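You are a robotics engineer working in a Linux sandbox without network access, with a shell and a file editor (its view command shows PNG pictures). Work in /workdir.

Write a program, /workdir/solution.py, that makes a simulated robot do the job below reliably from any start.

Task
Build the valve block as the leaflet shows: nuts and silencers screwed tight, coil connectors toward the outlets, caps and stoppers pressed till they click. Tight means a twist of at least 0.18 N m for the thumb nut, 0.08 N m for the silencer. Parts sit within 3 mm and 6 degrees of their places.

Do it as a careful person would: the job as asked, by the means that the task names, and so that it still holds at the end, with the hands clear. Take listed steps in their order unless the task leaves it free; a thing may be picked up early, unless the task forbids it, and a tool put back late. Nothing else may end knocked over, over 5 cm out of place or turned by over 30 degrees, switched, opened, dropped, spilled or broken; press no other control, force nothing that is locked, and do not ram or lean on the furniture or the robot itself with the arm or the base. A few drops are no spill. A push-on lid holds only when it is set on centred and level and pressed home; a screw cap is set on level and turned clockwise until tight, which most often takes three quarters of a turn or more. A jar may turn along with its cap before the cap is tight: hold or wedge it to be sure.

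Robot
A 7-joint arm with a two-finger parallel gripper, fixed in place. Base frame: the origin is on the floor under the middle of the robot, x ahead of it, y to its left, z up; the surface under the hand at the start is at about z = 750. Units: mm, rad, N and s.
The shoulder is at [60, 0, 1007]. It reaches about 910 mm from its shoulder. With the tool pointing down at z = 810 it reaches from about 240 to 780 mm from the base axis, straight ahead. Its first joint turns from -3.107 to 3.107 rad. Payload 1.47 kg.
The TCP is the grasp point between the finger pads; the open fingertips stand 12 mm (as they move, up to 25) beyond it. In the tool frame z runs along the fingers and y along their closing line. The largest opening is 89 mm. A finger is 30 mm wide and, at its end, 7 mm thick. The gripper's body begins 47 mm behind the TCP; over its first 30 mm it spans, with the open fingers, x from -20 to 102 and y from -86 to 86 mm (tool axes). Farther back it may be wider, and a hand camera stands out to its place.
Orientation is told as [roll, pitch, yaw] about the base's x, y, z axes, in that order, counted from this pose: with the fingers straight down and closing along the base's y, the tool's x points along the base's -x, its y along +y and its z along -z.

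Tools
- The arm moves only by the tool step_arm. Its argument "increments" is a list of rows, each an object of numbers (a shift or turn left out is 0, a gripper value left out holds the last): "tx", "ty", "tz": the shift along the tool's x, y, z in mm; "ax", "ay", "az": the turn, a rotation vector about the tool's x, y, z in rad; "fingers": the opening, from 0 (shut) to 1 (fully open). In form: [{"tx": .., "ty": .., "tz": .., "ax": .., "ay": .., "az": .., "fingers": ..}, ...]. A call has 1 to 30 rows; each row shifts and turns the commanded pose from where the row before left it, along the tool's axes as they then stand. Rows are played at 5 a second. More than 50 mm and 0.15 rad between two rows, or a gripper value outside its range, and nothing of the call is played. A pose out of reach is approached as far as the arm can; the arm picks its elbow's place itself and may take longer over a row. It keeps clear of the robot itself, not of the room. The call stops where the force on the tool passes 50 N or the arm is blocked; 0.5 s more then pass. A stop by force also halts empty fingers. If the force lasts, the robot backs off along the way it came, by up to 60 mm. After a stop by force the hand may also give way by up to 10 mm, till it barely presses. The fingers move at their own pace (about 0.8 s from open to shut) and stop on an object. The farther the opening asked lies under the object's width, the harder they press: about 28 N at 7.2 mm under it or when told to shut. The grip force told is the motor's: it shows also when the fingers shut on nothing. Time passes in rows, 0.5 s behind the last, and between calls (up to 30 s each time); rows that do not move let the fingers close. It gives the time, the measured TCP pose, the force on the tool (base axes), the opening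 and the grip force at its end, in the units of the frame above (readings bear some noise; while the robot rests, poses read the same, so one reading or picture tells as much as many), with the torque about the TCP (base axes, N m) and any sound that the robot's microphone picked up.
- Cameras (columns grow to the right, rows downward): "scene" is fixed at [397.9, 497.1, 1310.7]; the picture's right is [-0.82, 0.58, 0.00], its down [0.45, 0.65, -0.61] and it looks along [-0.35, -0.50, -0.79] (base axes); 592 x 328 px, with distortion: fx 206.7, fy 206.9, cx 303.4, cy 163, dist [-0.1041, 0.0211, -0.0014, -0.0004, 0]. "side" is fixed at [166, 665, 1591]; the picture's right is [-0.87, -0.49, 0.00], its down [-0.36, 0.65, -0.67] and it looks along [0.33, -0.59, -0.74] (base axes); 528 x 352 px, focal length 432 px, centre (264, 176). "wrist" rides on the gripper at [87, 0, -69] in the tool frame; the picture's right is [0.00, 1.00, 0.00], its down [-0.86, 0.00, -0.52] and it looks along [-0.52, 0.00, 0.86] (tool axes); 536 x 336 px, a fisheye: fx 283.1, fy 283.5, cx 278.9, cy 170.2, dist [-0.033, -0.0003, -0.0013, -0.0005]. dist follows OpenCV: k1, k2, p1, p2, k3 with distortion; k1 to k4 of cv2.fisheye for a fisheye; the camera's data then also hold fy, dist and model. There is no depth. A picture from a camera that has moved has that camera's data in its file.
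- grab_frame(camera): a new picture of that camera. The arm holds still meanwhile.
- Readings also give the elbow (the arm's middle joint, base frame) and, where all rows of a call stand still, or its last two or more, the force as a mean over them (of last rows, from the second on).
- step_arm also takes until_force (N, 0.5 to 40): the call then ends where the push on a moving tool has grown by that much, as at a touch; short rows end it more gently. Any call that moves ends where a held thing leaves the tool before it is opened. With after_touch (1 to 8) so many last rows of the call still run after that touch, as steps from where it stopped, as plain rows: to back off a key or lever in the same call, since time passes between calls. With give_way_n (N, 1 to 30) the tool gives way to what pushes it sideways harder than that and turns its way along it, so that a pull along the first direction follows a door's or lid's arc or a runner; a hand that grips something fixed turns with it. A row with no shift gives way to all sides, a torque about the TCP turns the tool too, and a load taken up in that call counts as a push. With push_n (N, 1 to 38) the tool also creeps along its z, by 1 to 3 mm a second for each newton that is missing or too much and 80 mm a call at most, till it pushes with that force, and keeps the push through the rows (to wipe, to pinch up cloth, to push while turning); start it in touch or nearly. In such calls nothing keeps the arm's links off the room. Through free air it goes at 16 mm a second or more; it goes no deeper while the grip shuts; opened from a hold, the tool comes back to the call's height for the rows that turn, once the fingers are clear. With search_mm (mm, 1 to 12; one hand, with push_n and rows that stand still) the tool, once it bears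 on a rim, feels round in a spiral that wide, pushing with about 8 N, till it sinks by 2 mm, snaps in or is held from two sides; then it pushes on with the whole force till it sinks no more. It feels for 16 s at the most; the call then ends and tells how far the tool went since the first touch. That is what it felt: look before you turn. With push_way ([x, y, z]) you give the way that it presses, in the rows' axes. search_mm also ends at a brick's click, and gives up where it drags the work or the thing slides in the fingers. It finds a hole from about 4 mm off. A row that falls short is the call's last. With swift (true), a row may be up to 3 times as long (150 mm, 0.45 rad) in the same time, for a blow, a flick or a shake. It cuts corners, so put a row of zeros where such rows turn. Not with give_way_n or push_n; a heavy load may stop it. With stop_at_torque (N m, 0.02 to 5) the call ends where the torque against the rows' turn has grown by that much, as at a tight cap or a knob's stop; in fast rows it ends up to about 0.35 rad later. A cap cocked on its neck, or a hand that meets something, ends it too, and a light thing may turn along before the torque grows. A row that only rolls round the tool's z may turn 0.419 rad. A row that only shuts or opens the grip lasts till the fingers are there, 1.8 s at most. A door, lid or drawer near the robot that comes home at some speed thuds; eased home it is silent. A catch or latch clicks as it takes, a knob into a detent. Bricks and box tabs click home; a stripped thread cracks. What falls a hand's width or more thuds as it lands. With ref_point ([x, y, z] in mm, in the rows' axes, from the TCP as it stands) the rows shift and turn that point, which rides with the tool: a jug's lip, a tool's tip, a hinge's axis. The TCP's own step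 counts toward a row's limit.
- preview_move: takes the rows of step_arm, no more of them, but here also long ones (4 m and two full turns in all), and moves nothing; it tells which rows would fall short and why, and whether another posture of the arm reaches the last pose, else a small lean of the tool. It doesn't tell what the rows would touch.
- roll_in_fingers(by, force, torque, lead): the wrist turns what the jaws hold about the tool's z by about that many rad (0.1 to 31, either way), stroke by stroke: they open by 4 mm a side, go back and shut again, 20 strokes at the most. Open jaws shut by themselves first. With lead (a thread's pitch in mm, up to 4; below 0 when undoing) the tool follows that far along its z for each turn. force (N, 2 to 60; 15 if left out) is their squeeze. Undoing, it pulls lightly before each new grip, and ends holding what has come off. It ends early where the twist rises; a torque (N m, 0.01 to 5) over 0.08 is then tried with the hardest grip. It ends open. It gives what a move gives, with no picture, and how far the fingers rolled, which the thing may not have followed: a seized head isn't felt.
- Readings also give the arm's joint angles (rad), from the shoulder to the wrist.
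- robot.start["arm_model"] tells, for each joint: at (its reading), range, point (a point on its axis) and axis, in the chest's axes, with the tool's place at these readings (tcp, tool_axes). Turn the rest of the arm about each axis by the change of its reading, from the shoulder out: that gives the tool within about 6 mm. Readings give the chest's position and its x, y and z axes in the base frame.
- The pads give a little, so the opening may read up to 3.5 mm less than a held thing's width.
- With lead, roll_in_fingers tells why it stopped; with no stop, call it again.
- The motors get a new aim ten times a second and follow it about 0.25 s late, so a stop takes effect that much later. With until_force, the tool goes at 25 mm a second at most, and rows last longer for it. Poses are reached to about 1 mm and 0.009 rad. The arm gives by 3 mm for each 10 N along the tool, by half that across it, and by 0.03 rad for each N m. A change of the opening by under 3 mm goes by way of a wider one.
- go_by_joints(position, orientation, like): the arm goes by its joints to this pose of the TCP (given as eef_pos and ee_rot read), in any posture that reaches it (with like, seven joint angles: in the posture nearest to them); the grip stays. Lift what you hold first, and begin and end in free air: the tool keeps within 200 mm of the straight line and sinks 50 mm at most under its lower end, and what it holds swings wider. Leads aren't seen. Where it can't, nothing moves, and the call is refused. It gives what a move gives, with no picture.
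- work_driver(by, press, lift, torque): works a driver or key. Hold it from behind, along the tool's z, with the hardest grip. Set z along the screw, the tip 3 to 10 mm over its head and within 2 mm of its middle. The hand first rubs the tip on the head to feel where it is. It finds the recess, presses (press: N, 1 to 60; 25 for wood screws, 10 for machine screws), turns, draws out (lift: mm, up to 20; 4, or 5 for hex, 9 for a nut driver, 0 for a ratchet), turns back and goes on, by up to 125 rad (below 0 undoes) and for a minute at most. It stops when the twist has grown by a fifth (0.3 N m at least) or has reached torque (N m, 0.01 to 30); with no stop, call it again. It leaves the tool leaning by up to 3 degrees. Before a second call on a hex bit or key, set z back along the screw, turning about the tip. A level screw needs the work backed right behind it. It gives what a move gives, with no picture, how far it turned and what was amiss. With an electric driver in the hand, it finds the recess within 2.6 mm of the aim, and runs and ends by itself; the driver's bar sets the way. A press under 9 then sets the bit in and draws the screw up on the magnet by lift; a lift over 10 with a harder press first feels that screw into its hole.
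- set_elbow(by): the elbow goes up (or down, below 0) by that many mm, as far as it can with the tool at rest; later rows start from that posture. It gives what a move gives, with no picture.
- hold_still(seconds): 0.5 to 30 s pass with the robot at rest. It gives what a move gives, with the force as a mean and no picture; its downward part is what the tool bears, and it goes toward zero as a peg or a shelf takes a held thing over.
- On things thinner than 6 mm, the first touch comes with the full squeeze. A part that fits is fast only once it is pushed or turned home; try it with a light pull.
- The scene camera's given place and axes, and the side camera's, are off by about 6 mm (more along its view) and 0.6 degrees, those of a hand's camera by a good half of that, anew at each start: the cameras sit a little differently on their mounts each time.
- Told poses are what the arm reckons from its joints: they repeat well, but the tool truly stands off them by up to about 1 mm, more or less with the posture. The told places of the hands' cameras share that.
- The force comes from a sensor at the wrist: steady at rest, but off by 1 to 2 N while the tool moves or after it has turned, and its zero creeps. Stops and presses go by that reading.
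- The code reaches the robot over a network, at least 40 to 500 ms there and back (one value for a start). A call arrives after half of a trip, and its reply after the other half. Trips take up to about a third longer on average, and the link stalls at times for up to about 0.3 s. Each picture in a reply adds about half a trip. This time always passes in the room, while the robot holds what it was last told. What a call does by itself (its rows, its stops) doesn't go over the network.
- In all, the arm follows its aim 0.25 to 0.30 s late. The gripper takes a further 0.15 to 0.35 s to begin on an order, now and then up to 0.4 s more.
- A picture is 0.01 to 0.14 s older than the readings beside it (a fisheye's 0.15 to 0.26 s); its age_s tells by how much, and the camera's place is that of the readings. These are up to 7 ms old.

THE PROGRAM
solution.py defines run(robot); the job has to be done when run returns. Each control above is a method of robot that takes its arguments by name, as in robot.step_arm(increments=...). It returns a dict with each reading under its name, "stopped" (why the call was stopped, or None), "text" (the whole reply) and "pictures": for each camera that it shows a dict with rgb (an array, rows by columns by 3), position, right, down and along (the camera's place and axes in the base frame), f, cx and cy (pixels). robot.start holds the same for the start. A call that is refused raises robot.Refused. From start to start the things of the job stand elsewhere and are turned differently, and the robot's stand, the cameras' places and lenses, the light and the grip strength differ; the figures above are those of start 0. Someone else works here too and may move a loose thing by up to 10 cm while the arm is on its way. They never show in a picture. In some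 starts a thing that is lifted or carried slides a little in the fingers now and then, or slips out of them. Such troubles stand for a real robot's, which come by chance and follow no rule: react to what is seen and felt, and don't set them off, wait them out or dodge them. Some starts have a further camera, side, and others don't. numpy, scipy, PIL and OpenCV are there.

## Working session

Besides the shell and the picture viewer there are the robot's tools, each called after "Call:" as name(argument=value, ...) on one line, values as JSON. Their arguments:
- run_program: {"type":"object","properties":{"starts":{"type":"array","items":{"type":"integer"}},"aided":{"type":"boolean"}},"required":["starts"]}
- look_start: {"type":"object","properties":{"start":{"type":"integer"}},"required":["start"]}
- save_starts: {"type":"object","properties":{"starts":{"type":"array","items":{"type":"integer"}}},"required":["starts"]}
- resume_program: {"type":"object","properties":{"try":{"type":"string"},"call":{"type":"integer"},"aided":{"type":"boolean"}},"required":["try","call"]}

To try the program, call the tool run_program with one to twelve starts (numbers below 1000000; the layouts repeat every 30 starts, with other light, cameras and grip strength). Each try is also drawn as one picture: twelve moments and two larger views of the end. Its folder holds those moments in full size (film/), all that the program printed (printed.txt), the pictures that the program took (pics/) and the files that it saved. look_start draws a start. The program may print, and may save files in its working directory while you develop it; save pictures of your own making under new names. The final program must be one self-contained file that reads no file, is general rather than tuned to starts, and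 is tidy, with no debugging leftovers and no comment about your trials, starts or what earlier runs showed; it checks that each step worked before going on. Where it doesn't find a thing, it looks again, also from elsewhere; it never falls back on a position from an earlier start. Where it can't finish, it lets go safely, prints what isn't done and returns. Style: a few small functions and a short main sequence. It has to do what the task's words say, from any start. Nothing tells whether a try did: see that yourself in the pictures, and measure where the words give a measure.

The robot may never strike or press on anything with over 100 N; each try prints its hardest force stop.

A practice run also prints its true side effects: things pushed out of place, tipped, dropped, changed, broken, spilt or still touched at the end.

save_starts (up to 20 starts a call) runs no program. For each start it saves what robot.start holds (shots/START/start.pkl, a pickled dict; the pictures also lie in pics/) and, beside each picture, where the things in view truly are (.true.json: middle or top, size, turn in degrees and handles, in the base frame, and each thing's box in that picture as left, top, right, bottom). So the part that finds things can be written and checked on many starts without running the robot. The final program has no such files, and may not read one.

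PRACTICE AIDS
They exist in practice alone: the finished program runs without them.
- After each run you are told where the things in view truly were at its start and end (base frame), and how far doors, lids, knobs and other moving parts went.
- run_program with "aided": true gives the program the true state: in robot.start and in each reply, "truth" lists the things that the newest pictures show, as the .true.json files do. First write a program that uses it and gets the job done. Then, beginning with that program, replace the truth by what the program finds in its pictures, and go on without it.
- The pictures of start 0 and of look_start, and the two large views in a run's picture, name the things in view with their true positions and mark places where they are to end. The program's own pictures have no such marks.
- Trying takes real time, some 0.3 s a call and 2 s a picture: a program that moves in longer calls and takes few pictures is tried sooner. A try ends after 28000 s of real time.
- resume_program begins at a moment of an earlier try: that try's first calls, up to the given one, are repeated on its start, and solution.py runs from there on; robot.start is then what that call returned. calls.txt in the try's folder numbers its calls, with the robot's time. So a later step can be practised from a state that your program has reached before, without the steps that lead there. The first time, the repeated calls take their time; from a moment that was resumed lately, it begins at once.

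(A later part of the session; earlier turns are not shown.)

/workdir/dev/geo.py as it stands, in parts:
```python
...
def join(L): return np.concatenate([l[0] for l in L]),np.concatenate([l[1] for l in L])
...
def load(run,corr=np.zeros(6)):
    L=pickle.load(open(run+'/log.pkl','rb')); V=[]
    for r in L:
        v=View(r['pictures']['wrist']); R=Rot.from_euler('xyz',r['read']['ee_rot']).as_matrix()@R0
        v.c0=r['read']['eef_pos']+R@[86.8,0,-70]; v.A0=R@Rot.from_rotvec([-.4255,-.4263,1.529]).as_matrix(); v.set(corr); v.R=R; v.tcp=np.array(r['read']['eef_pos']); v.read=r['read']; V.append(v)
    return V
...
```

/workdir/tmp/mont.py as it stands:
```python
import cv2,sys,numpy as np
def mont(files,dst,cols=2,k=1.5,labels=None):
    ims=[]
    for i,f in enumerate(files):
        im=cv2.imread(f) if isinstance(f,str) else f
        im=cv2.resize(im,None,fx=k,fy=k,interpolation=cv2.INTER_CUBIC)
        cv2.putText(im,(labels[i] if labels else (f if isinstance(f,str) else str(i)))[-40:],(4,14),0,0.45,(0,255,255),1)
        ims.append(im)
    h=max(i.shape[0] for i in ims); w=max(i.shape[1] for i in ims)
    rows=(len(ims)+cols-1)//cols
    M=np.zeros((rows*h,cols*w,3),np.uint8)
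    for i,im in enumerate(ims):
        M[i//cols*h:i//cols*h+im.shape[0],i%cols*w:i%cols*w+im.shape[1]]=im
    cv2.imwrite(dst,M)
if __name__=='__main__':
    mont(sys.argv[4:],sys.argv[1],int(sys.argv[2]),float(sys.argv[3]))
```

View /workdir/tmp/a.png

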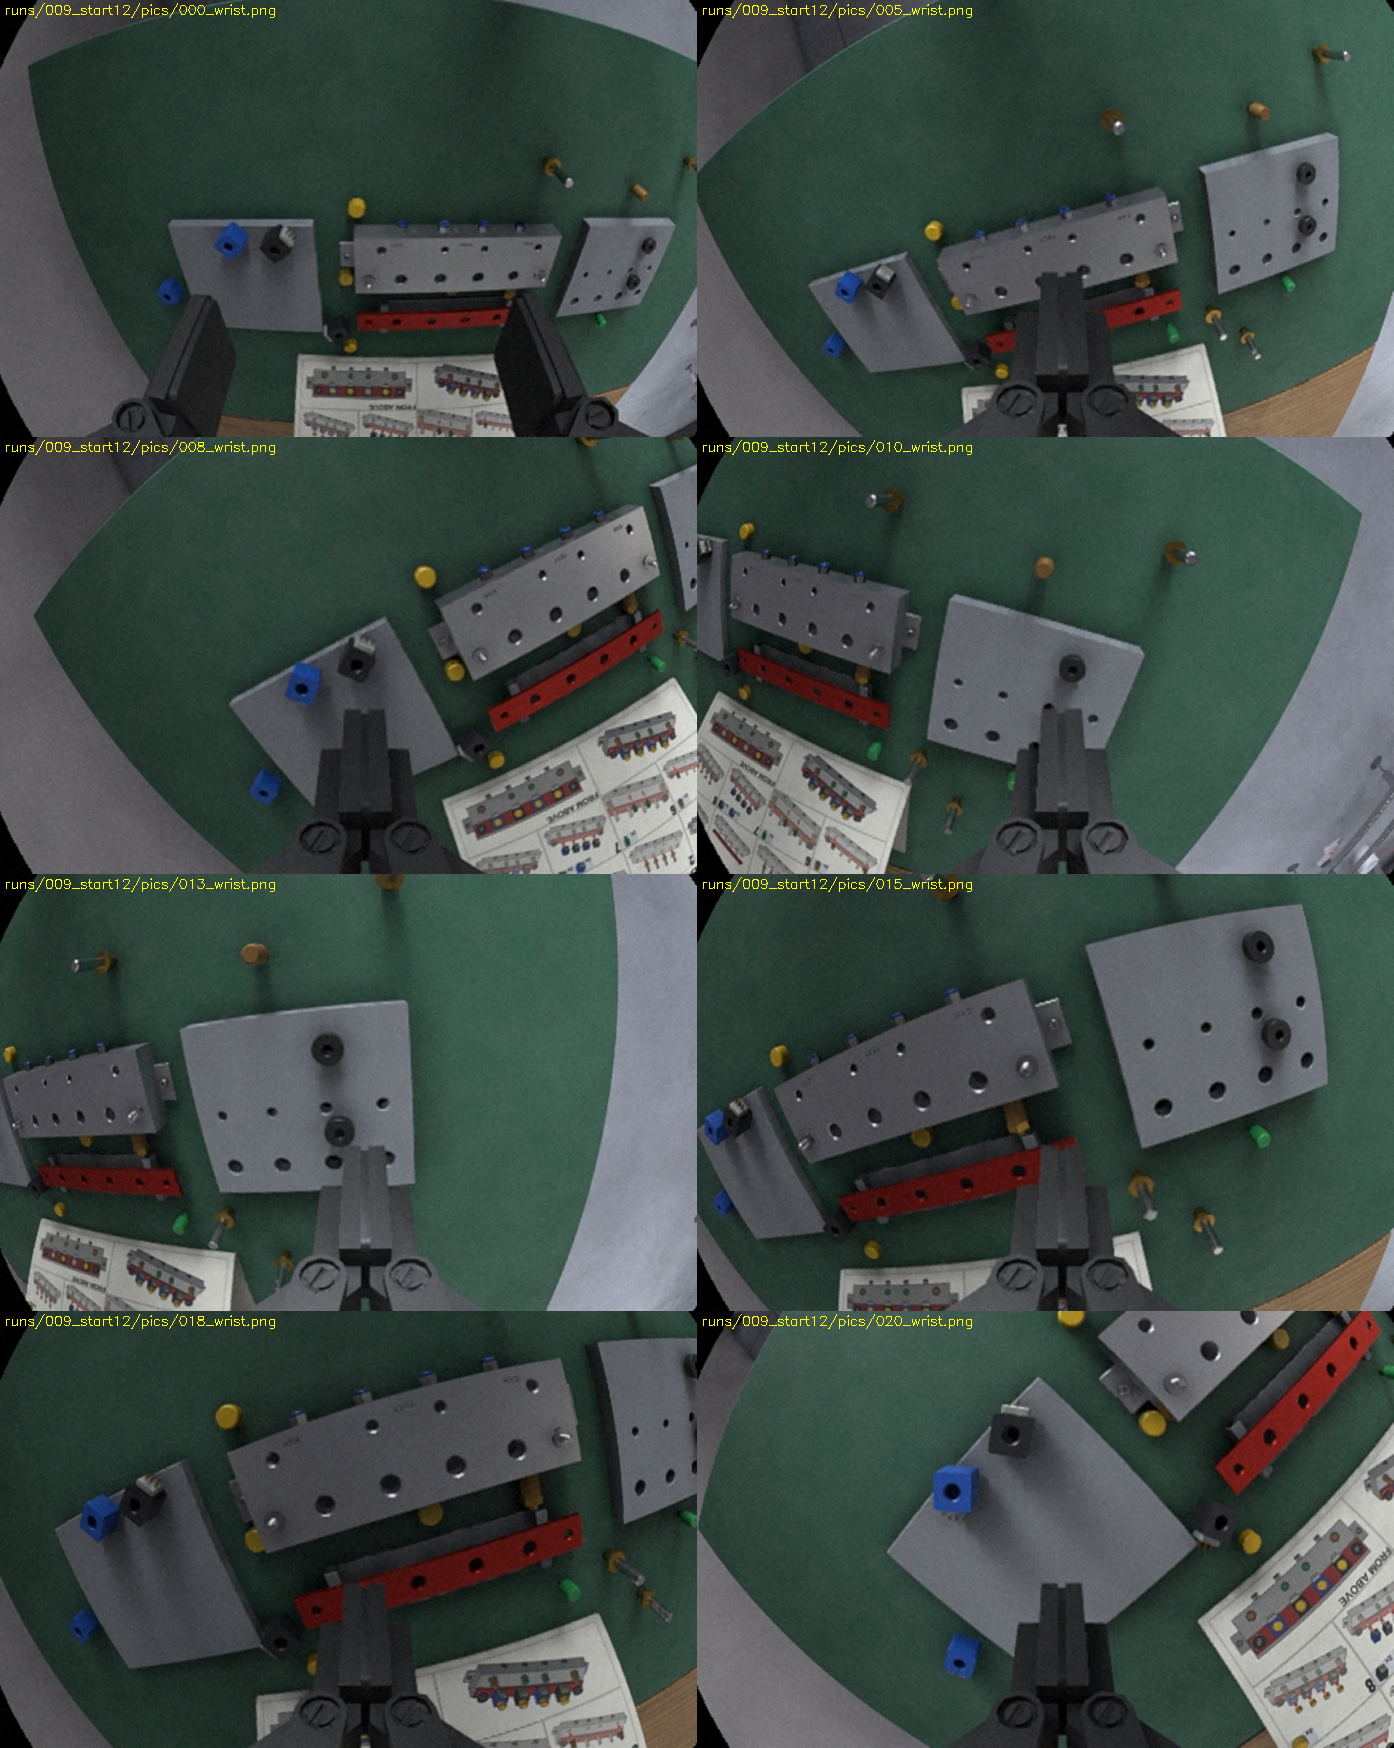

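```bash
cd /workdir; cat > tmp/l2.py <<'E'
import json,glob,numpy as np,collections
ab={'solenoid coil':'coil','valve cartridge':'cart','coil cap':'cap','test port stopper':'stop','thumb nut':'nut','retaining plate':'plate'}
for s in range(30):
    T={}
    for f in glob.glob(f'shots/{s}/pics/*.true.json'):
        d=json.load(open(f)); L=d if isinstance(d,list) else d.get('things',d)
        for t in L: T[tuple(t['centre'])]=t
    o=[]
    for t in T.values():
        n=ab.get(t['name'],t['name'][:8])
        if t.get('tilt',0)>2 or t['centre'][0]>770 or np.hypot(t['centre'][0]-60,t['centre'][1])>730: o.append(f"{n}({t['centre'][0]:.0f},{t['centre'][1]:.0f},{t['centre'][2]:.0f})t{t.get('tilt',0):.0f}")
    print(s,len(T),' '.join(o))
print(list(T.values())[:2])
E
python3 tmp/l2.py
```

```text
0 16 cart(490,300,789)t3 cart(787,384,784)t0 silencer(722,262,759)t91
1 16 coil(585,-163,778)t27 cart(628,497,784)t0
2 16 cart(769,331,784)t0 cart(557,213,774)t56 coil(779,-247,765)t0 cap(757,-352,757)t0 cap(720,-385,757)t0
3 16 cart(553,163,774)t56 cart(829,310,784)t0 cart(768,381,784)t0 cap(630,-172,760)t85 stop(774,182,767)t0
4 16 coil(610,-366,767)t34 coil(618,-634,765)t0 cap(654,-435,773)t0
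5 16 cart(716,435,784)t0 silencer(731,313,768)t0
6 16 cart(592,464,789)t3 cart(739,275,784)t0 cart(754,348,784)t0 cap(769,-285,757)t0
7 16 cart(756,248,784)t0 coil(744,-151,771)t90 cap(740,-351,773)t0 cap(752,-254,773)t0 silencer(584,180,767)t34
8 16 cart(763,436,784)t0 coil(734,-310,765)t0 coil(623,-458,765)t90
9 16 coil(680,-567,781)t0 cap(512,-650,757)t0 cap(466,-619,757)t0 cap(750,-527,757)t0
10 16 cart(754,367,784)t0 cart(721,428,784)t0 cap(663,-430,757)t180
11 16 coil(757,-359,765)t0 coil(454,-391,767)t39 coil(459,-226,765)t90 cap(655,-471,773)t0 stop(779,323,767)t0
12 16 coil(668,-500,765)t0 coil(734,-225,767)t6 cart(836,194,784)t0 cap(784,-204,757)t0 silencer(661,45,759)t91 stop(750,264,767)t0
13 16 cart(700,522,784)t0 cart(831,338,784)t0 cap(740,-352,757)t180 silencer(699,462,768)t0
14 16 cart(426,168,760)t98 coil(654,-348,765)t90 cart(752,481,784)t0 coil(496,-127,771)t90 silencer(740,382,768)t0
15 16 cart(832,357,784)t0 cart(737,346,784)t0 cart(764,274,784)t0 coil(516,-235,767)t6
16 16 cart(765,334,784)t0 cart(698,529,784)t0 cap(623,-307,760)t85 silencer(730,450,768)t0
17 16 cart(741,432,784)t0 silencer(567,577,768)t0 stop(800,366,767)t0
18 16 cart(455,154,760)t98 coil(606,-153,765)t90 cart(627,159,760)t98 silencer(698,373,768)t0 stop(682,176,758)t90
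19 16 coil(638,-160,765)t90 coil(710,-376,765)t0 coil(621,-447,765)t90 silencer(701,387,768)t0 stop(819,300,767)t0
20 16 coil(572,-224,767)t14 cart(763,175,760)t98 cap(674,-473,760)t85 cap(747,-420,757)t0
21 16 coil(771,-403,765)t0 cart(757,435,784)t0 coil(803,-321,765)t0 coil(702,-445,765)t0 cap(773,-52,757)t0
22 16 cart(679,438,784)t0 coil(580,-179,767)t6 cap(718,-409,757)t0 silencer(752,298,768)t0
23 16 cart(735,299,784)t0 cap(759,-289,757)t0 cap(725,-504,757)t180 cap(529,-505,760)t90
24 16 cart(783,265,784)t0 coil(634,-161,765)t90 coil(645,-432,765)t90
25 16 cart(745,312,784)t0 coil(404,-188,771)t28 cap(699,-378,757)t0 silencer(498,207,759)t91
26 16 coil(712,-541,765)t0 coil(593,-586,781)t0 cap(672,-486,773)t0 cap(544,-656,757)t0
27 16 cart(718,343,784)t0 cart(728,410,784)t0
28 16 cart(810,194,784)t0 cap(763,-321,757)t0 cap(618,-436,757)t180
29 16 coil(590,-235,765)t90 cart(728,497,784)t0 nut(579,517,782)t0
[{'name': 'valve cartridge', 'centre': [417.0, 392.0, 784.0], 'size': [24.0, 24.0, 68.0], 'yaw': -10.0, 'tilt': 0, 'foot_top_z': [750.0, 818.0], 'box': [355, 253, 365, 271]}, {'name': 'solenoid coil', 'centre': [720.0, -174.0, 765.0], 'size': [30.0, 42.0, 30.0], 'yaw': -174.0, 'tilt': 0, 'foot_top_z': [750.0, 780.0], 'box': [486, 203, 502, 215]}]
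```

```bash
mkdir -p /workdir/src; cd /workdir; cat > dev/survey0.py <<'E'
import numpy as np, pickle, time
from scipy.spatial.transform import Rotation
np.set_printoptions(precision=2,suppress=True,linewidth=170)
LOG=open('log.txt','w',buffering=1)
def log(*a): print(*a,file=LOG)
DOWN=np.diag([-1.,1,-1]); SHOULDER=np.array([60,0,1007.])
def turn(v): return Rotation.from_rotvec(v).as_matrix()
def frame(p,R=np.eye(3)):
    T=np.eye(4); T[:3,:3]=R; T[:3,3]=p; return T
def hand(p,yaw,pitch=0): return frame(p,turn([0,0,yaw])@turn([0,pitch,0])@DOWN)
def wrap(a): return (a+np.pi)%(2*np.pi)-np.pi
def lean_yaw(T):
    z=T[:3,2]; ax=np.cross([0,0,-1],z); lean=ax/(np.linalg.norm(ax)+1e-12)*np.arccos(np.clip(-z[2],-1,1))
    M=turn(-lean)@T[:3,:3]@DOWN
    return lean,np.arctan2(M[1,0],M[0,0])
def mid_yaw(T):
    W=T[:3,3]-247*T[:3,2]-SHOULDER
    return np.arctan2(W[1],W[0])-2.356
class Arm:
    def __init__(s,robot): s.robot=robot; s.take(robot.start); s.aim=s.pose; s.pics=[]
    def take(s,r):
        s.last=r; s.pose=frame(r['eef_pos'],Rotation.from_euler('xyz',r['ee_rot']).as_matrix()@DOWN)
    def path(s,T):
        (l0,y0),(l1,y1)=lean_yaw(s.aim),lean_yaw(T)
        m0=mid_yaw(s.aim)-s.last['joint angles'][6]; y0=m0+wrap(y0-m0); m1=mid_yaw(T); y1=m1+wrap(y1-m1)
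        p0,p1=s.aim[:3,3],T[:3,3]
        n=int(max(np.linalg.norm(p1-p0)/45,np.hypot(np.linalg.norm(l1-l0),y1-y0)/0.125))+1
        return [frame(p0+(p1-p0)*t,turn(l0+(l1-l0)*t)@turn([0,0,y0+(y1-y0)*t])@DOWN) for t in np.arange(1,n+1)/n]
    def rows(s,path):
        out=[]
        for a,b in zip([s.aim]+path,path):
            d=np.linalg.inv(a)@b
            out.append(dict(zip(('tx','ty','tz','ax','ay','az'),map(float,np.r_[d[:3,3],Rotation.from_matrix(d[:3,:3]).as_rotvec()]))))
        return out
    def go(s,T,w=None):
        path=s.path(T)
        pv=s.robot.preview_move(increments=s.rows(path[::-1][::2][::-1]))
        if 'every row is in reach' not in pv: log('PREVIEW',pv['text'][:400]); return False
        rows=s.rows(path+[T,T])
        if w is not None: rows[0]['fingers']=w/88.8
        for i in range(0,len(rows),30): s.take(s.robot.step_arm(increments=rows[i:i+30]))
        s.aim=T
        log('go',s.pose[:3,3],'err',s.pose[:3,3]-T[:3,3],'J',s.last['joint angles'],'J7pred',round(wrap(mid_yaw(T)-lean_yaw(T)[1]),2),'elbow',s.last['elbow'],s.last['clock'],s.last['stopped'])
        if np.linalg.norm(s.pose[:3,3]-T[:3,3])>3: s.aim=s.pose
        return True
    def snap(s):
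        r=s.robot.grab_frame(camera='wrist'); r['read']=s.last; s.pics.append(r)
def polar(az,r,z,yaw,pitch): return hand([60+r*np.cos(az),r*np.sin(az),z],az+yaw,pitch)
def run(robot):
    a=Arm(robot); log('J',a.last['joint angles'],a.pose[:3,3])
    T=polar(0,500,1030,-np.pi/2,0)
    a.take(robot.go_by_joints(position=T[:3,3].tolist(),orientation=[0,0,-np.pi/2],like=[0,0.2,0,1.6,0,1.4,-0.8])); a.aim=a.pose; log('J',a.last['joint angles'],a.last['clock'])
    a.go(T,0); a.snap()
    for az in (-0.8,-0.4,0,0.4,0.8):
        if a.go(polar(az,470,990,-0.2,0.1)): a.snap()
    if a.go(polar(0.5,560,950,-1.57,0.2)): a.snap()
    for az in (0.7,0.35,0,-0.35,-0.7):
        if a.go(polar(az,720,930,-np.pi,0.4)): a.snap()
    if a.go(polar(-0.3,540,950,-4.6,0.2)): a.snap()
    pickle.dump(a.pics,open('log.pkl','wb'))
E
cp dev/survey0.py solution.py; free -m
```

```text
               total        used        free      shared  buff/cache   available
Mem:            3987         228        3844          13          75        3759
Swap:              0           0           0
```

Call:
run_program(starts=[12,9], aided=true)

```text
start 12: the program ran to its end; ended at 56 s after 40 calls; force stops 0; side effects: none; picture: runs/010_start12/film.png
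truly, at the start (base frame, mm): valve cartridge middle [454.0, 56.0, 784.0], turned -91.0 degrees; solenoid coil middle [555.0, -285.0, 781.0], turned -146.0 degrees; valve cartridge middle [762.0, 136.0, 784.0], turned -180.0 degrees; solenoid coil middle [668.0, -500.0, 765.0], turned 24.0 degrees; valve cartridge middle [428.0, 349.0, 784.0], turned 24.0 degrees; solenoid coil middle [734.0, -225.0, 767.0], turned 26.0 degrees; valve cartridge middle [836.0, 194.0, 784.0], turned 103.0 degrees; solenoid coil middle [558.0, -357.0, 781.0], turned 39.0 degrees; retaining plate middle [710.0, -50.0, 769.0], turned -90.0 degrees; coil cap middle [654.0, -51.0, 757.0], turned 142.0 degrees; coil cap middle [784.0, -204.0, 757.0], turned 169.0 degrees; coil cap middle [521.0, -189.0, 757.0], turned -160.0 degrees; coil cap middle [632.0, -205.0, 757.0], turned 70.0 degrees; thumb nut middle [572.0, 285.0, 782.0], turned -90.0 degrees; silencer middle [661.0, 45.0, 759.0], turned 89.0 degrees; test port stopper middle [750.0, 264.0, 767.0], turned -39.0 degrees
truly, at the end (base frame, mm): valve cartridge middle [454.0, 56.0, 784.0], turned -91.0 degrees; solenoid coil middle [555.0, -285.0, 781.0], turned -146.0 degrees; valve cartridge middle [762.0, 136.0, 784.0], turned -180.0 degrees; solenoid coil middle [668.0, -500.0, 765.0], turned 24.0 degrees; valve cartridge middle [428.0, 349.0, 784.0], turned 24.0 degrees; solenoid coil middle [734.0, -225.0, 767.0], turned 26.0 degrees; valve cartridge middle [836.0, 194.0, 784.0], turned 103.0 degrees; solenoid coil middle [558.0, -357.0, 781.0], turned 39.0 degrees; retaining plate middle [710.0, -50.0, 769.0], turned -90.0 degrees; coil cap middle [654.0, -51.0, 757.0], turned 142.0 degrees; coil cap middle [784.0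, -204.0, 757.0], turned 169.0 degrees; coil cap middle [521.0, -189.0, 757.0], turned -160.0 degrees; coil cap middle [632.0, -205.0, 757.0], turned 70.0 degrees; thumb nut middle [572.0, 285.0, 782.0], turned -90.0 degrees; silencer middle [661.0, 45.0, 759.0], turned 89.0 degrees; test port stopper middle [750.0, 264.0, 767.0], turned -39.0 degrees

start 9: the program ran to its end; ended at 43 s after 40 calls; force stops 0; side effects: none; picture: runs/010_start9/film.png
truly, at the start (base frame, mm): valve cartridge middle [733.0, 135.0, 784.0], turned -5.0 degrees; solenoid coil middle [583.0, -480.0, 781.0], turned -96.0 degrees; valve cartridge middle [408.0, 23.0, 784.0], turned -31.0 degrees; solenoid coil middle [719.0, -310.0, 765.0], turned -125.0 degrees; valve cartridge middle [452.0, 186.0, 784.0], turned -154.0 degrees; solenoid coil middle [421.0, -428.0, 765.0], turned -21.0 degrees; valve cartridge middle [391.0, -143.0, 784.0], turned -89.0 degrees; solenoid coil middle [680.0, -567.0, 781.0], turned -144.0 degrees; retaining plate middle [649.0, -217.0, 769.0], turned -88.0 degrees; coil cap middle [512.0, -650.0, 757.0], turned 27.0 degrees; coil cap middle [466.0, -619.0, 757.0], turned -129.0 degrees; coil cap middle [750.0, -527.0, 757.0], turned 19.0 degrees; coil cap middle [469.0, -571.0, 757.0], turned 171.0 degrees; thumb nut middle [605.0, 84.0, 782.0], turned -24.0 degrees; silencer middle [687.0, 229.0, 768.0], turned -107.0 degrees; test port stopper middle [609.0, -32.0, 767.0], turned 115.0 degrees
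truly, at the end (base frame, mm): valve cartridge middle [733.0, 135.0, 784.0], turned -5.0 degrees; solenoid coil middle [583.0, -480.0, 781.0], turned -96.0 degrees; valve cartridge middle [408.0, 23.0, 784.0], turned -31.0 degrees; solenoid coil middle [719.0, -310.0, 765.0], turned -125.0 degrees; valve cartridge middle [452.0, 186.0, 784.0], turned -154.0 degrees; solenoid coil middle [421.0, -428.0, 765.0], turned -21.0 degrees; valve cartridge middle [391.0, -143.0, 784.0], turned -89.0 degrees; solenoid coil middle [680.0, -567.0, 781.0], turned -144.0 degrees; retaining plate middle [649.0, -217.0, 769.0], turned -88.0 degrees; coil cap middle [512.0, -650.0, 757.0], turned 27.0 degrees; coil cap middle [466.0, -619.0, 757.0], turned -129.0 degrees; coil cap middle [750.0, -527.0, 757.0], turned 19.0 degrees; coil cap middle [469.0, -571.0, 757.0], turned 171.0 degrees; thumb nut middle [605.0, 84.0, 782.0], turned -24.0 degrees; silencer middle [687.0, 229.0, 768.0], turned -107.0 degrees; test port stopper middle [609.0, -32.0, 767.0], turned 115.0 degrees
```

```bash
cd /workdir; cat runs/010_start12/log.txt | cut -c1-260; tail -15 runs/010_start9/log.txt | cut -c1-200|head -4; python3 tmp/mont.py tmp/a.png 3 0.9 $(ls runs/010_start9/pics/*wrist.png | tail -n +2)
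```

```text
J [-0.656, -0.361, 0.12, 2.04, 0.044, 1.463, 2.592] [ 384.2 -179.6 1091.8]
J [-0.452, 0.079, 0.471, 1.775, -0.038, 1.293, -1.543] 5.7
go [ 559.2   -0.4 1029.9] err [-0.8 -0.4 -0.1] J [-0.452, 0.075, 0.469, 1.78, -0.037, 1.292, -1.545] J7pred -0.79 elbow [131.9, -9.1, 1296.1] 8.4 None
go [ 386.  -337.5  990.6] err [-1.45 -0.34  0.6 ] J [-0.808, 0.065, -0.003, 1.878, 0.017, 1.3, -2.955] J7pred -2.17 elbow [109.0, -51.8, 1296.1] 12.6 None
go [ 492.2 -183.   990.1] err [-0.7   0.03  0.1 ] J [-0.585, 0.065, 0.183, 1.881, 0.005, 1.295, -2.939] J7pred -2.17 elbow [124.1, -31.1, 1295.9] 16.1 None
go [529.    0.  989.5] err [-1.   0.  -0.5] J [-0.363, 0.07, 0.365, 1.88, -0.002, 1.297, -2.934] J7pred -2.17 elbow [130.9, -7.1, 1295.9] 19.5 None
go [492.9 182.9 989.8] err [ 0.   -0.13 -0.2 ] J [-0.14, 0.077, 0.55, 1.88, -0.021, 1.297, -2.925] J7pred -2.17 elbow [130.0, 17.9, 1296.1] 22.9 None
go [388.  337.2 989.7] err [ 0.55  0.04 -0.3 ] J [0.079, 0.087, 0.737, 1.88, -0.035, 1.293, -2.909] J7pred -2.17 elbow [121.0, 40.1, 1296.1] 26.3 None
go [551.7 268.3 948.9] err [ 0.25 -0.18 -1.1 ] J [-0.035, 0.372, 0.541, 1.682, 0.01, 1.145, -1.599] J7pred -0.87 elbow [209.0, 22.1, 1264.0] 31.6 None
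go [610.9 463.4 929.5] err [ 0.21 -0.44 -0.5 ] J [0.55, 0.632, 0.199, 1.419, -0.182, 0.705, 0.108] J7pred 0.79 elbow [237.0, 120.8, 1213.1] 36.4 None
go [736.5 246.1 929.3] err [ 0.15 -0.79 -0.7 ] J [0.274, 0.63, 0.101, 1.412, -0.087, 0.709, 0.049] J7pred 0.79 elbow [265.1, 62.9, 1213.1] 40.0 None
go [779.8  -0.7 929.1] err [-0.2 -0.7 -0.9] J [0.003, 0.627, -0.005, 1.415, 0.002, 0.705, 0.002] J7pred 0.79 elbow [274.1, 0.1, 1213.7] 43.6 None
go [ 736.2 -247.6  928.8] err [-0.15 -0.71 -1.2 ] J [-0.272, 0.627, -0.105, 1.417, 0.094, 0.703, -0.058] J7pred 0.79 elbow [265.0, -62.9, 1214.0] 47.2 None
go [ 610.1 -464.1  929.1] err [-0.59 -0.26 -0.9 ] J [-0.541, 0.634, -0.211, 1.417, 0.182, 0.709, -0.099] J7pred 0.79 elbow [239.0, -119.9, 1213.1] 51.1 None
go [ 575.7 -159.6  949.1] err [-0.18 -0.02 -0.9 ] J [0.169, 0.26, -0.435, 1.81, -0.105, 1.082, 1.555] J7pred 2.33 elbow [183.0, -0.9, 1278.0] 55.3 None
J [-0.695, -0.138, 0.038, 1.95, 0.005, 1.328, 2.484] [ 408.6 -267.  1050.5]
J [-0.531, 0.084, 0.555, 1.775, -0.047, 1.293, -1.538] 5.3
go [ 560.1   -0.3 1030.8] err [ 0.1 -0.3  0.8] J [-0.531, 0.082, 0.553, 1.773, -0.047, 1.297, -1.529] J7pred -0.79 elbow [133.0, -11.1, 1295.1] 7.3 None
go [ 385.5 -336.3  990.1] err [-1.95  0.86  0.1 ] J [-0.881, 0.058, 0.07, 1.888, 0.019, 1.292, -2.95] J7pred -2.17 elbow [107.2, -51.2, 1296.1] 10.6 None
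```

View /workdir/tmp/a.png

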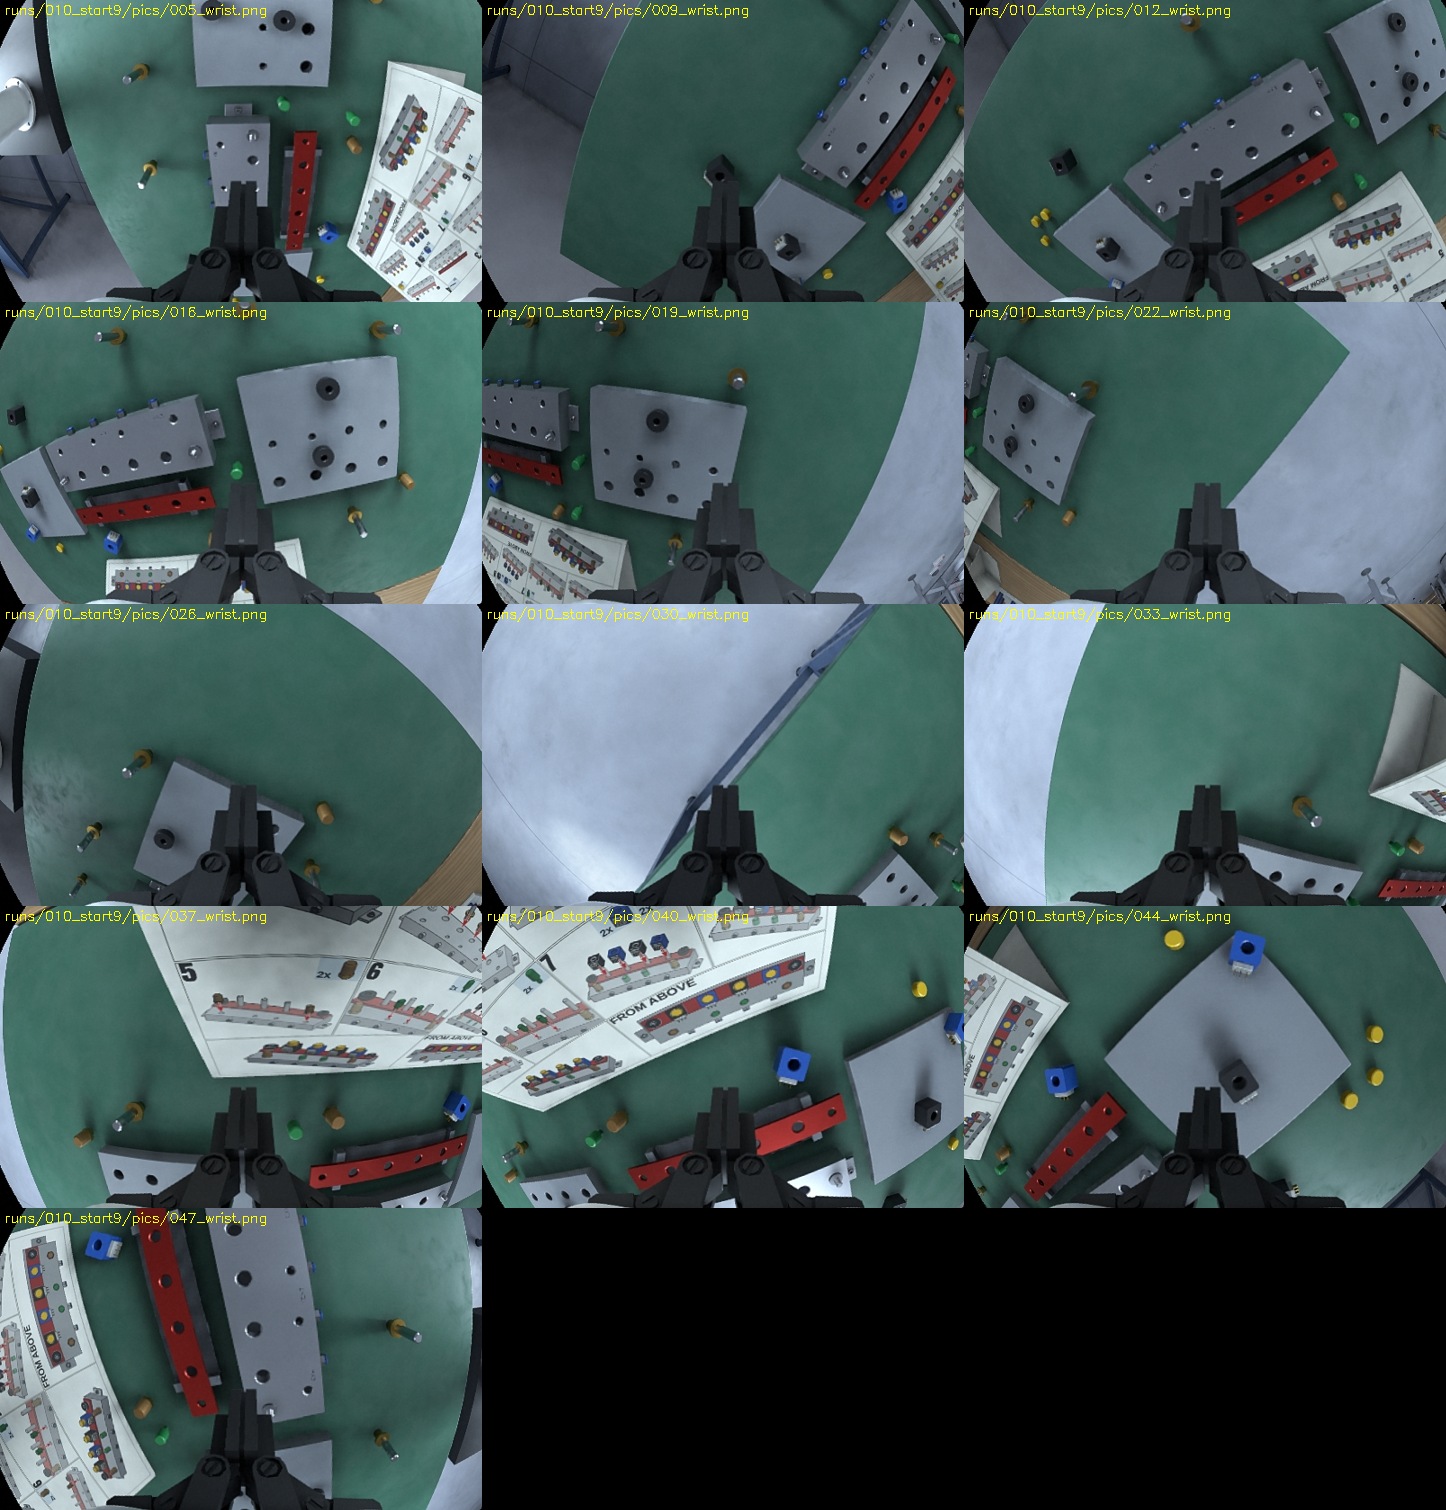

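```bash
cd /workdir; python3 - <<'E'
s=open('dev/survey0.py').read()
s=s.replace('-2.356','-np.pi')
i=s.index('def run(robot)')
s=s[:i]+'''def run(robot):
    a=Arm(robot)
    pl=[t['centre'] for t in robot.start['truth'] if 'plate' in t['name']][0]; bx,by=pl[0]-106,pl[1]
    T=polar(0,520,1080,-np.pi,0.3)
    a.take(robot.go_by_joints(position=T[:3,3].tolist(),orientation=Rotation.from_matrix(T[:3,:3]@DOWN).as_euler('xyz').tolist(),like=[0,0.2,0,1.6,0,1.2,0])); a.aim=a.pose; log('J',a.last['joint angles'],a.last['clock'])
    a.go(T,0); a.snap()
    az=[np.arctan2(by+d,bx-20) for d in (-390,-130,130,390)]
    P=[hand([bx,by-90,900],-4.7,0.1)]
    P+=[polar(x,650,915,-np.pi,0.45) for x in az]
    P+=[hand([bx,by+90,900],-1.57,0.1)]
    P+=[polar(x,bx-110,950,-0.35,0.15) for x in az[::-1]]
    P+=[hand([bx+90,by-70,900],np.arctan2(by-70,bx+30)-0.35,-0.1)]
    for T in P:
        if a.go(T): a.snap()
    pickle.dump(a.pics,open('log.pkl','wb'))
'''
open('dev/survey1.py','w').write(s)
E
cp dev/survey1.py solution.py
```

```text
(no output)
```

Call:
run_program(starts=[9], aided=true)

```text
start 9: the program ran to its end; ended at 38 s after 37 calls; force stops 0; side effects: none; picture: runs/011_start9/film.png
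truly, at the start (base frame, mm): valve cartridge middle [733.0, 135.0, 784.0], turned -5.0 degrees; solenoid coil middle [583.0, -480.0, 781.0], turned -96.0 degrees; valve cartridge middle [408.0, 23.0, 784.0], turned -31.0 degrees; solenoid coil middle [719.0, -310.0, 765.0], turned -125.0 degrees; valve cartridge middle [452.0, 186.0, 784.0], turned -154.0 degrees; solenoid coil middle [421.0, -428.0, 765.0], turned -21.0 degrees; valve cartridge middle [391.0, -143.0, 784.0], turned -89.0 degrees; solenoid coil middle [680.0, -567.0, 781.0], turned -144.0 degrees; retaining plate middle [649.0, -217.0, 769.0], turned -88.0 degrees; coil cap middle [512.0, -650.0, 757.0], turned 27.0 degrees; coil cap middle [466.0, -619.0, 757.0], turned -129.0 degrees; coil cap middle [750.0, -527.0, 757.0], turned 19.0 degrees; coil cap middle [469.0, -571.0, 757.0], turned 171.0 degrees; thumb nut middle [605.0, 84.0, 782.0], turned -24.0 degrees; silencer middle [687.0, 229.0, 768.0], turned -107.0 degrees; test port stopper middle [609.0, -32.0, 767.0], turned 115.0 degrees
truly, at the end (base frame, mm): valve cartridge middle [733.0, 135.0, 784.0], turned -5.0 degrees; solenoid coil middle [583.0, -480.0, 781.0], turned -96.0 degrees; valve cartridge middle [408.0, 23.0, 784.0], turned -31.0 degrees; solenoid coil middle [719.0, -310.0, 765.0], turned -125.0 degrees; valve cartridge middle [452.0, 186.0, 784.0], turned -154.0 degrees; solenoid coil middle [421.0, -428.0, 765.0], turned -21.0 degrees; valve cartridge middle [391.0, -143.0, 784.0], turned -89.0 degrees; solenoid coil middle [680.0, -567.0, 781.0], turned -144.0 degrees; retaining plate middle [649.0, -217.0, 769.0], turned -88.0 degrees; coil cap middle [512.0, -650.0, 757.0], turned 27.0 degrees; coil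 cap middle [466.0, -619.0, 757.0], turned -129.0 degrees; coil cap middle [750.0, -527.0, 757.0], turned 19.0 degrees; coil cap middle [469.0, -571.0, 757.0], turned 171.0 degrees; thumb nut middle [605.0, 84.0, 782.0], turned -24.0 degrees; silencer middle [687.0, 229.0, 768.0], turned -107.0 degrees; test port stopper middle [609.0, -32.0, 767.0], turned 115.0 degrees
```

```bash
cd /workdir; python3 tmp/mont.py tmp/a.png 3 0.8 $(ls runs/011_start9/pics/*wrist.png | tail -n +2); grep -c go runs/011_start9/log.txt; grep PREV runs/011_start9/log.txt
```

```text
12
```

View /workdir/tmp/a.png

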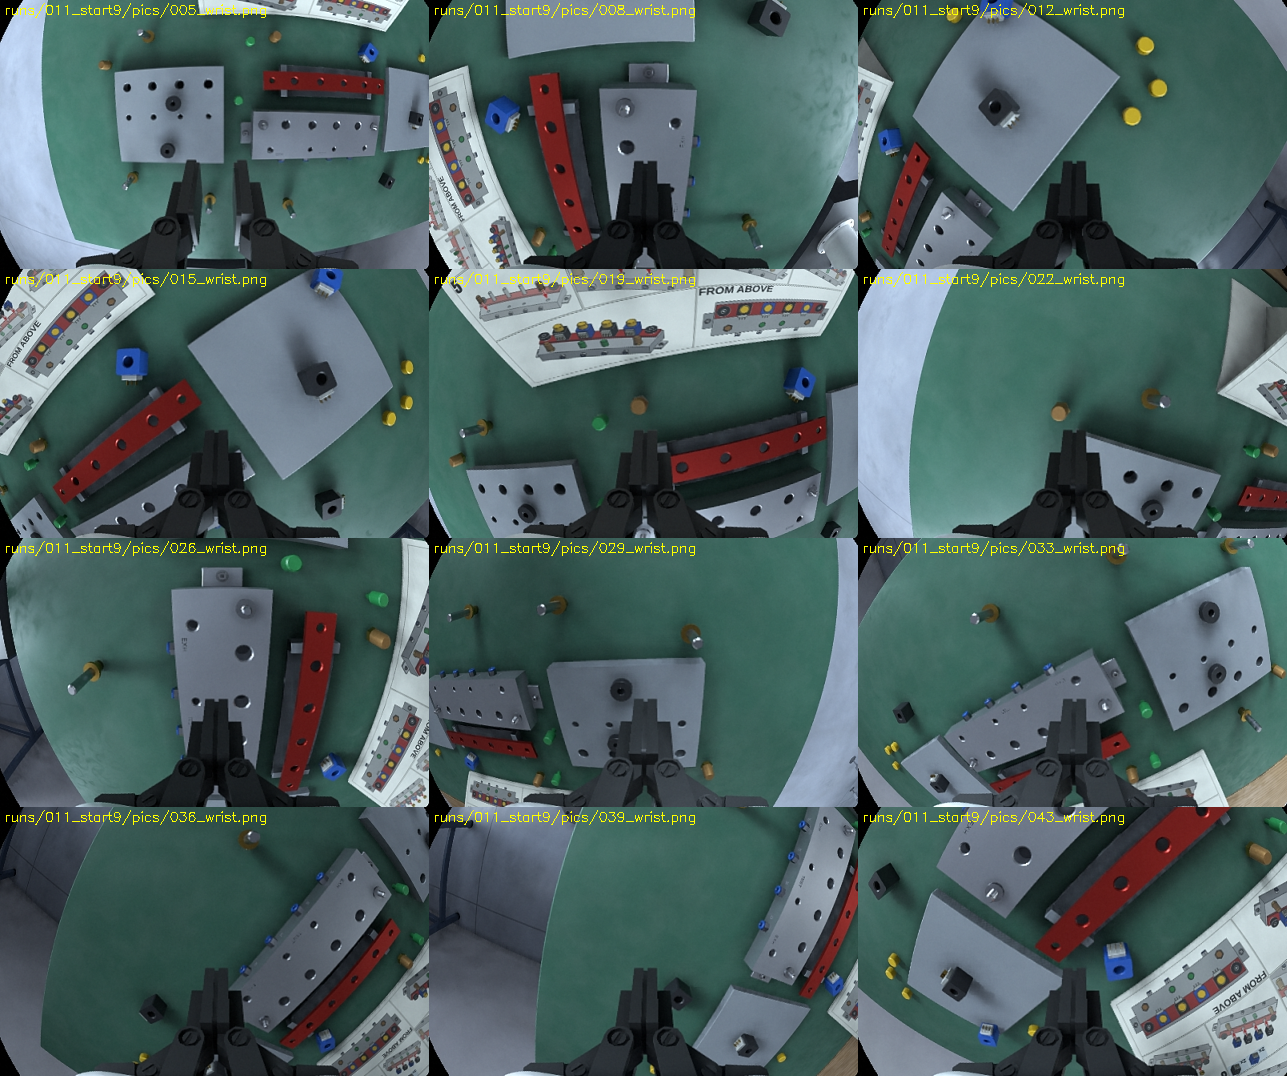

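```bash
cd /workdir; python3 - <<'E'
s=open('dev/survey1.py').read()
i=s.index('def run(robot)')
s=s[:i]+'''def stretch(T):
    z=T[:3,2]; d=SHOULDER-(T[:3,3]-247*z); ax=d@z
    return np.hypot(ax,np.linalg.norm(d-ax*z)-76)
def facing(p): return np.arctan2(p[1],p[0]-60)
def viewpoint(p,yaw,pitch,far):
    T=hand([0,0,0],yaw,pitch); T[:3,3]=p-T[:3,:3]@(np.array([87,0,-70])+far*np.array([-0.41,0,0.91]))
    while stretch(T)>625: T[:2,3]-=10*np.array([np.cos(facing(T[:3,3])),np.sin(facing(T[:3,3]))])
    return T
def run(robot):
    a=Arm(robot)
    pl=[t['centre'] for t in robot.start['truth'] if 'plate' in t['name']][0]; b=np.array([pl[0]-106,pl[1],770])
    T=polar(0,520,1080,-np.pi,0.3)
    robot.step_arm(increments=[dict(fingers=0)])
    a.take(robot.go_by_joints(position=T[:3,3].tolist(),orientation=Rotation.from_matrix(T[:3,:3]@DOWN).as_euler('xyz').tolist(),like=[0,0.2,0,1.6,0,1.2,0])); a.aim=a.pose; log('J',a.last['joint angles'],a.last['clock'])
    a.go(T,0); a.snap()
    ys=(-370,-125,125,370)
    P=[viewpoint(b+[0,-20,0],facing(b)-4.7,0.15,260)]
    P+=[viewpoint(p,facing(p)-np.pi,0.4,265) for p in [b+[125,y,0] for y in ys]]
    P+=[viewpoint(b+[0,20,0],facing(b)-1.57,0.15,260)]
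    P+=[viewpoint(p,facing(p)-0.4,0.15,290) for p in [b+[-20,y,0] for y in ys[::-1]]]
    P+=[viewpoint(b+[230,-40,30],facing(b)-0.4,0,270)]
    for T in P:
        if a.go(T): a.snap()
    seen={tuple(t['centre']):t for r in a.pics for t in r['truth']}
    for t in [t for t in seen.values() if t.get('tilt',0)>4][:4]:
        p=np.array(t['centre'])
        for dy in (-1.3,-3.14,-5.0):
            if a.go(viewpoint(p,facing(p)+dy,0.1,235 if p[0]<b[0]+150 else 260)): a.snap()
    pickle.dump(a.pics,open('log.pkl','wb'))
'''
open('dev/survey1.py','w').write(s)
import pickle
L=pickle.load(open('runs/011_start9/log.pkl','rb'))
print(len({tuple(t['centre']) for r in L for t in r['truth']}),[len(r['truth']) for r in L])
E
cp dev/survey1.py solution.py
```

```text
16 [16, 16, 16, 16, 16, 16, 16, 16, 16, 16, 16, 16]
```

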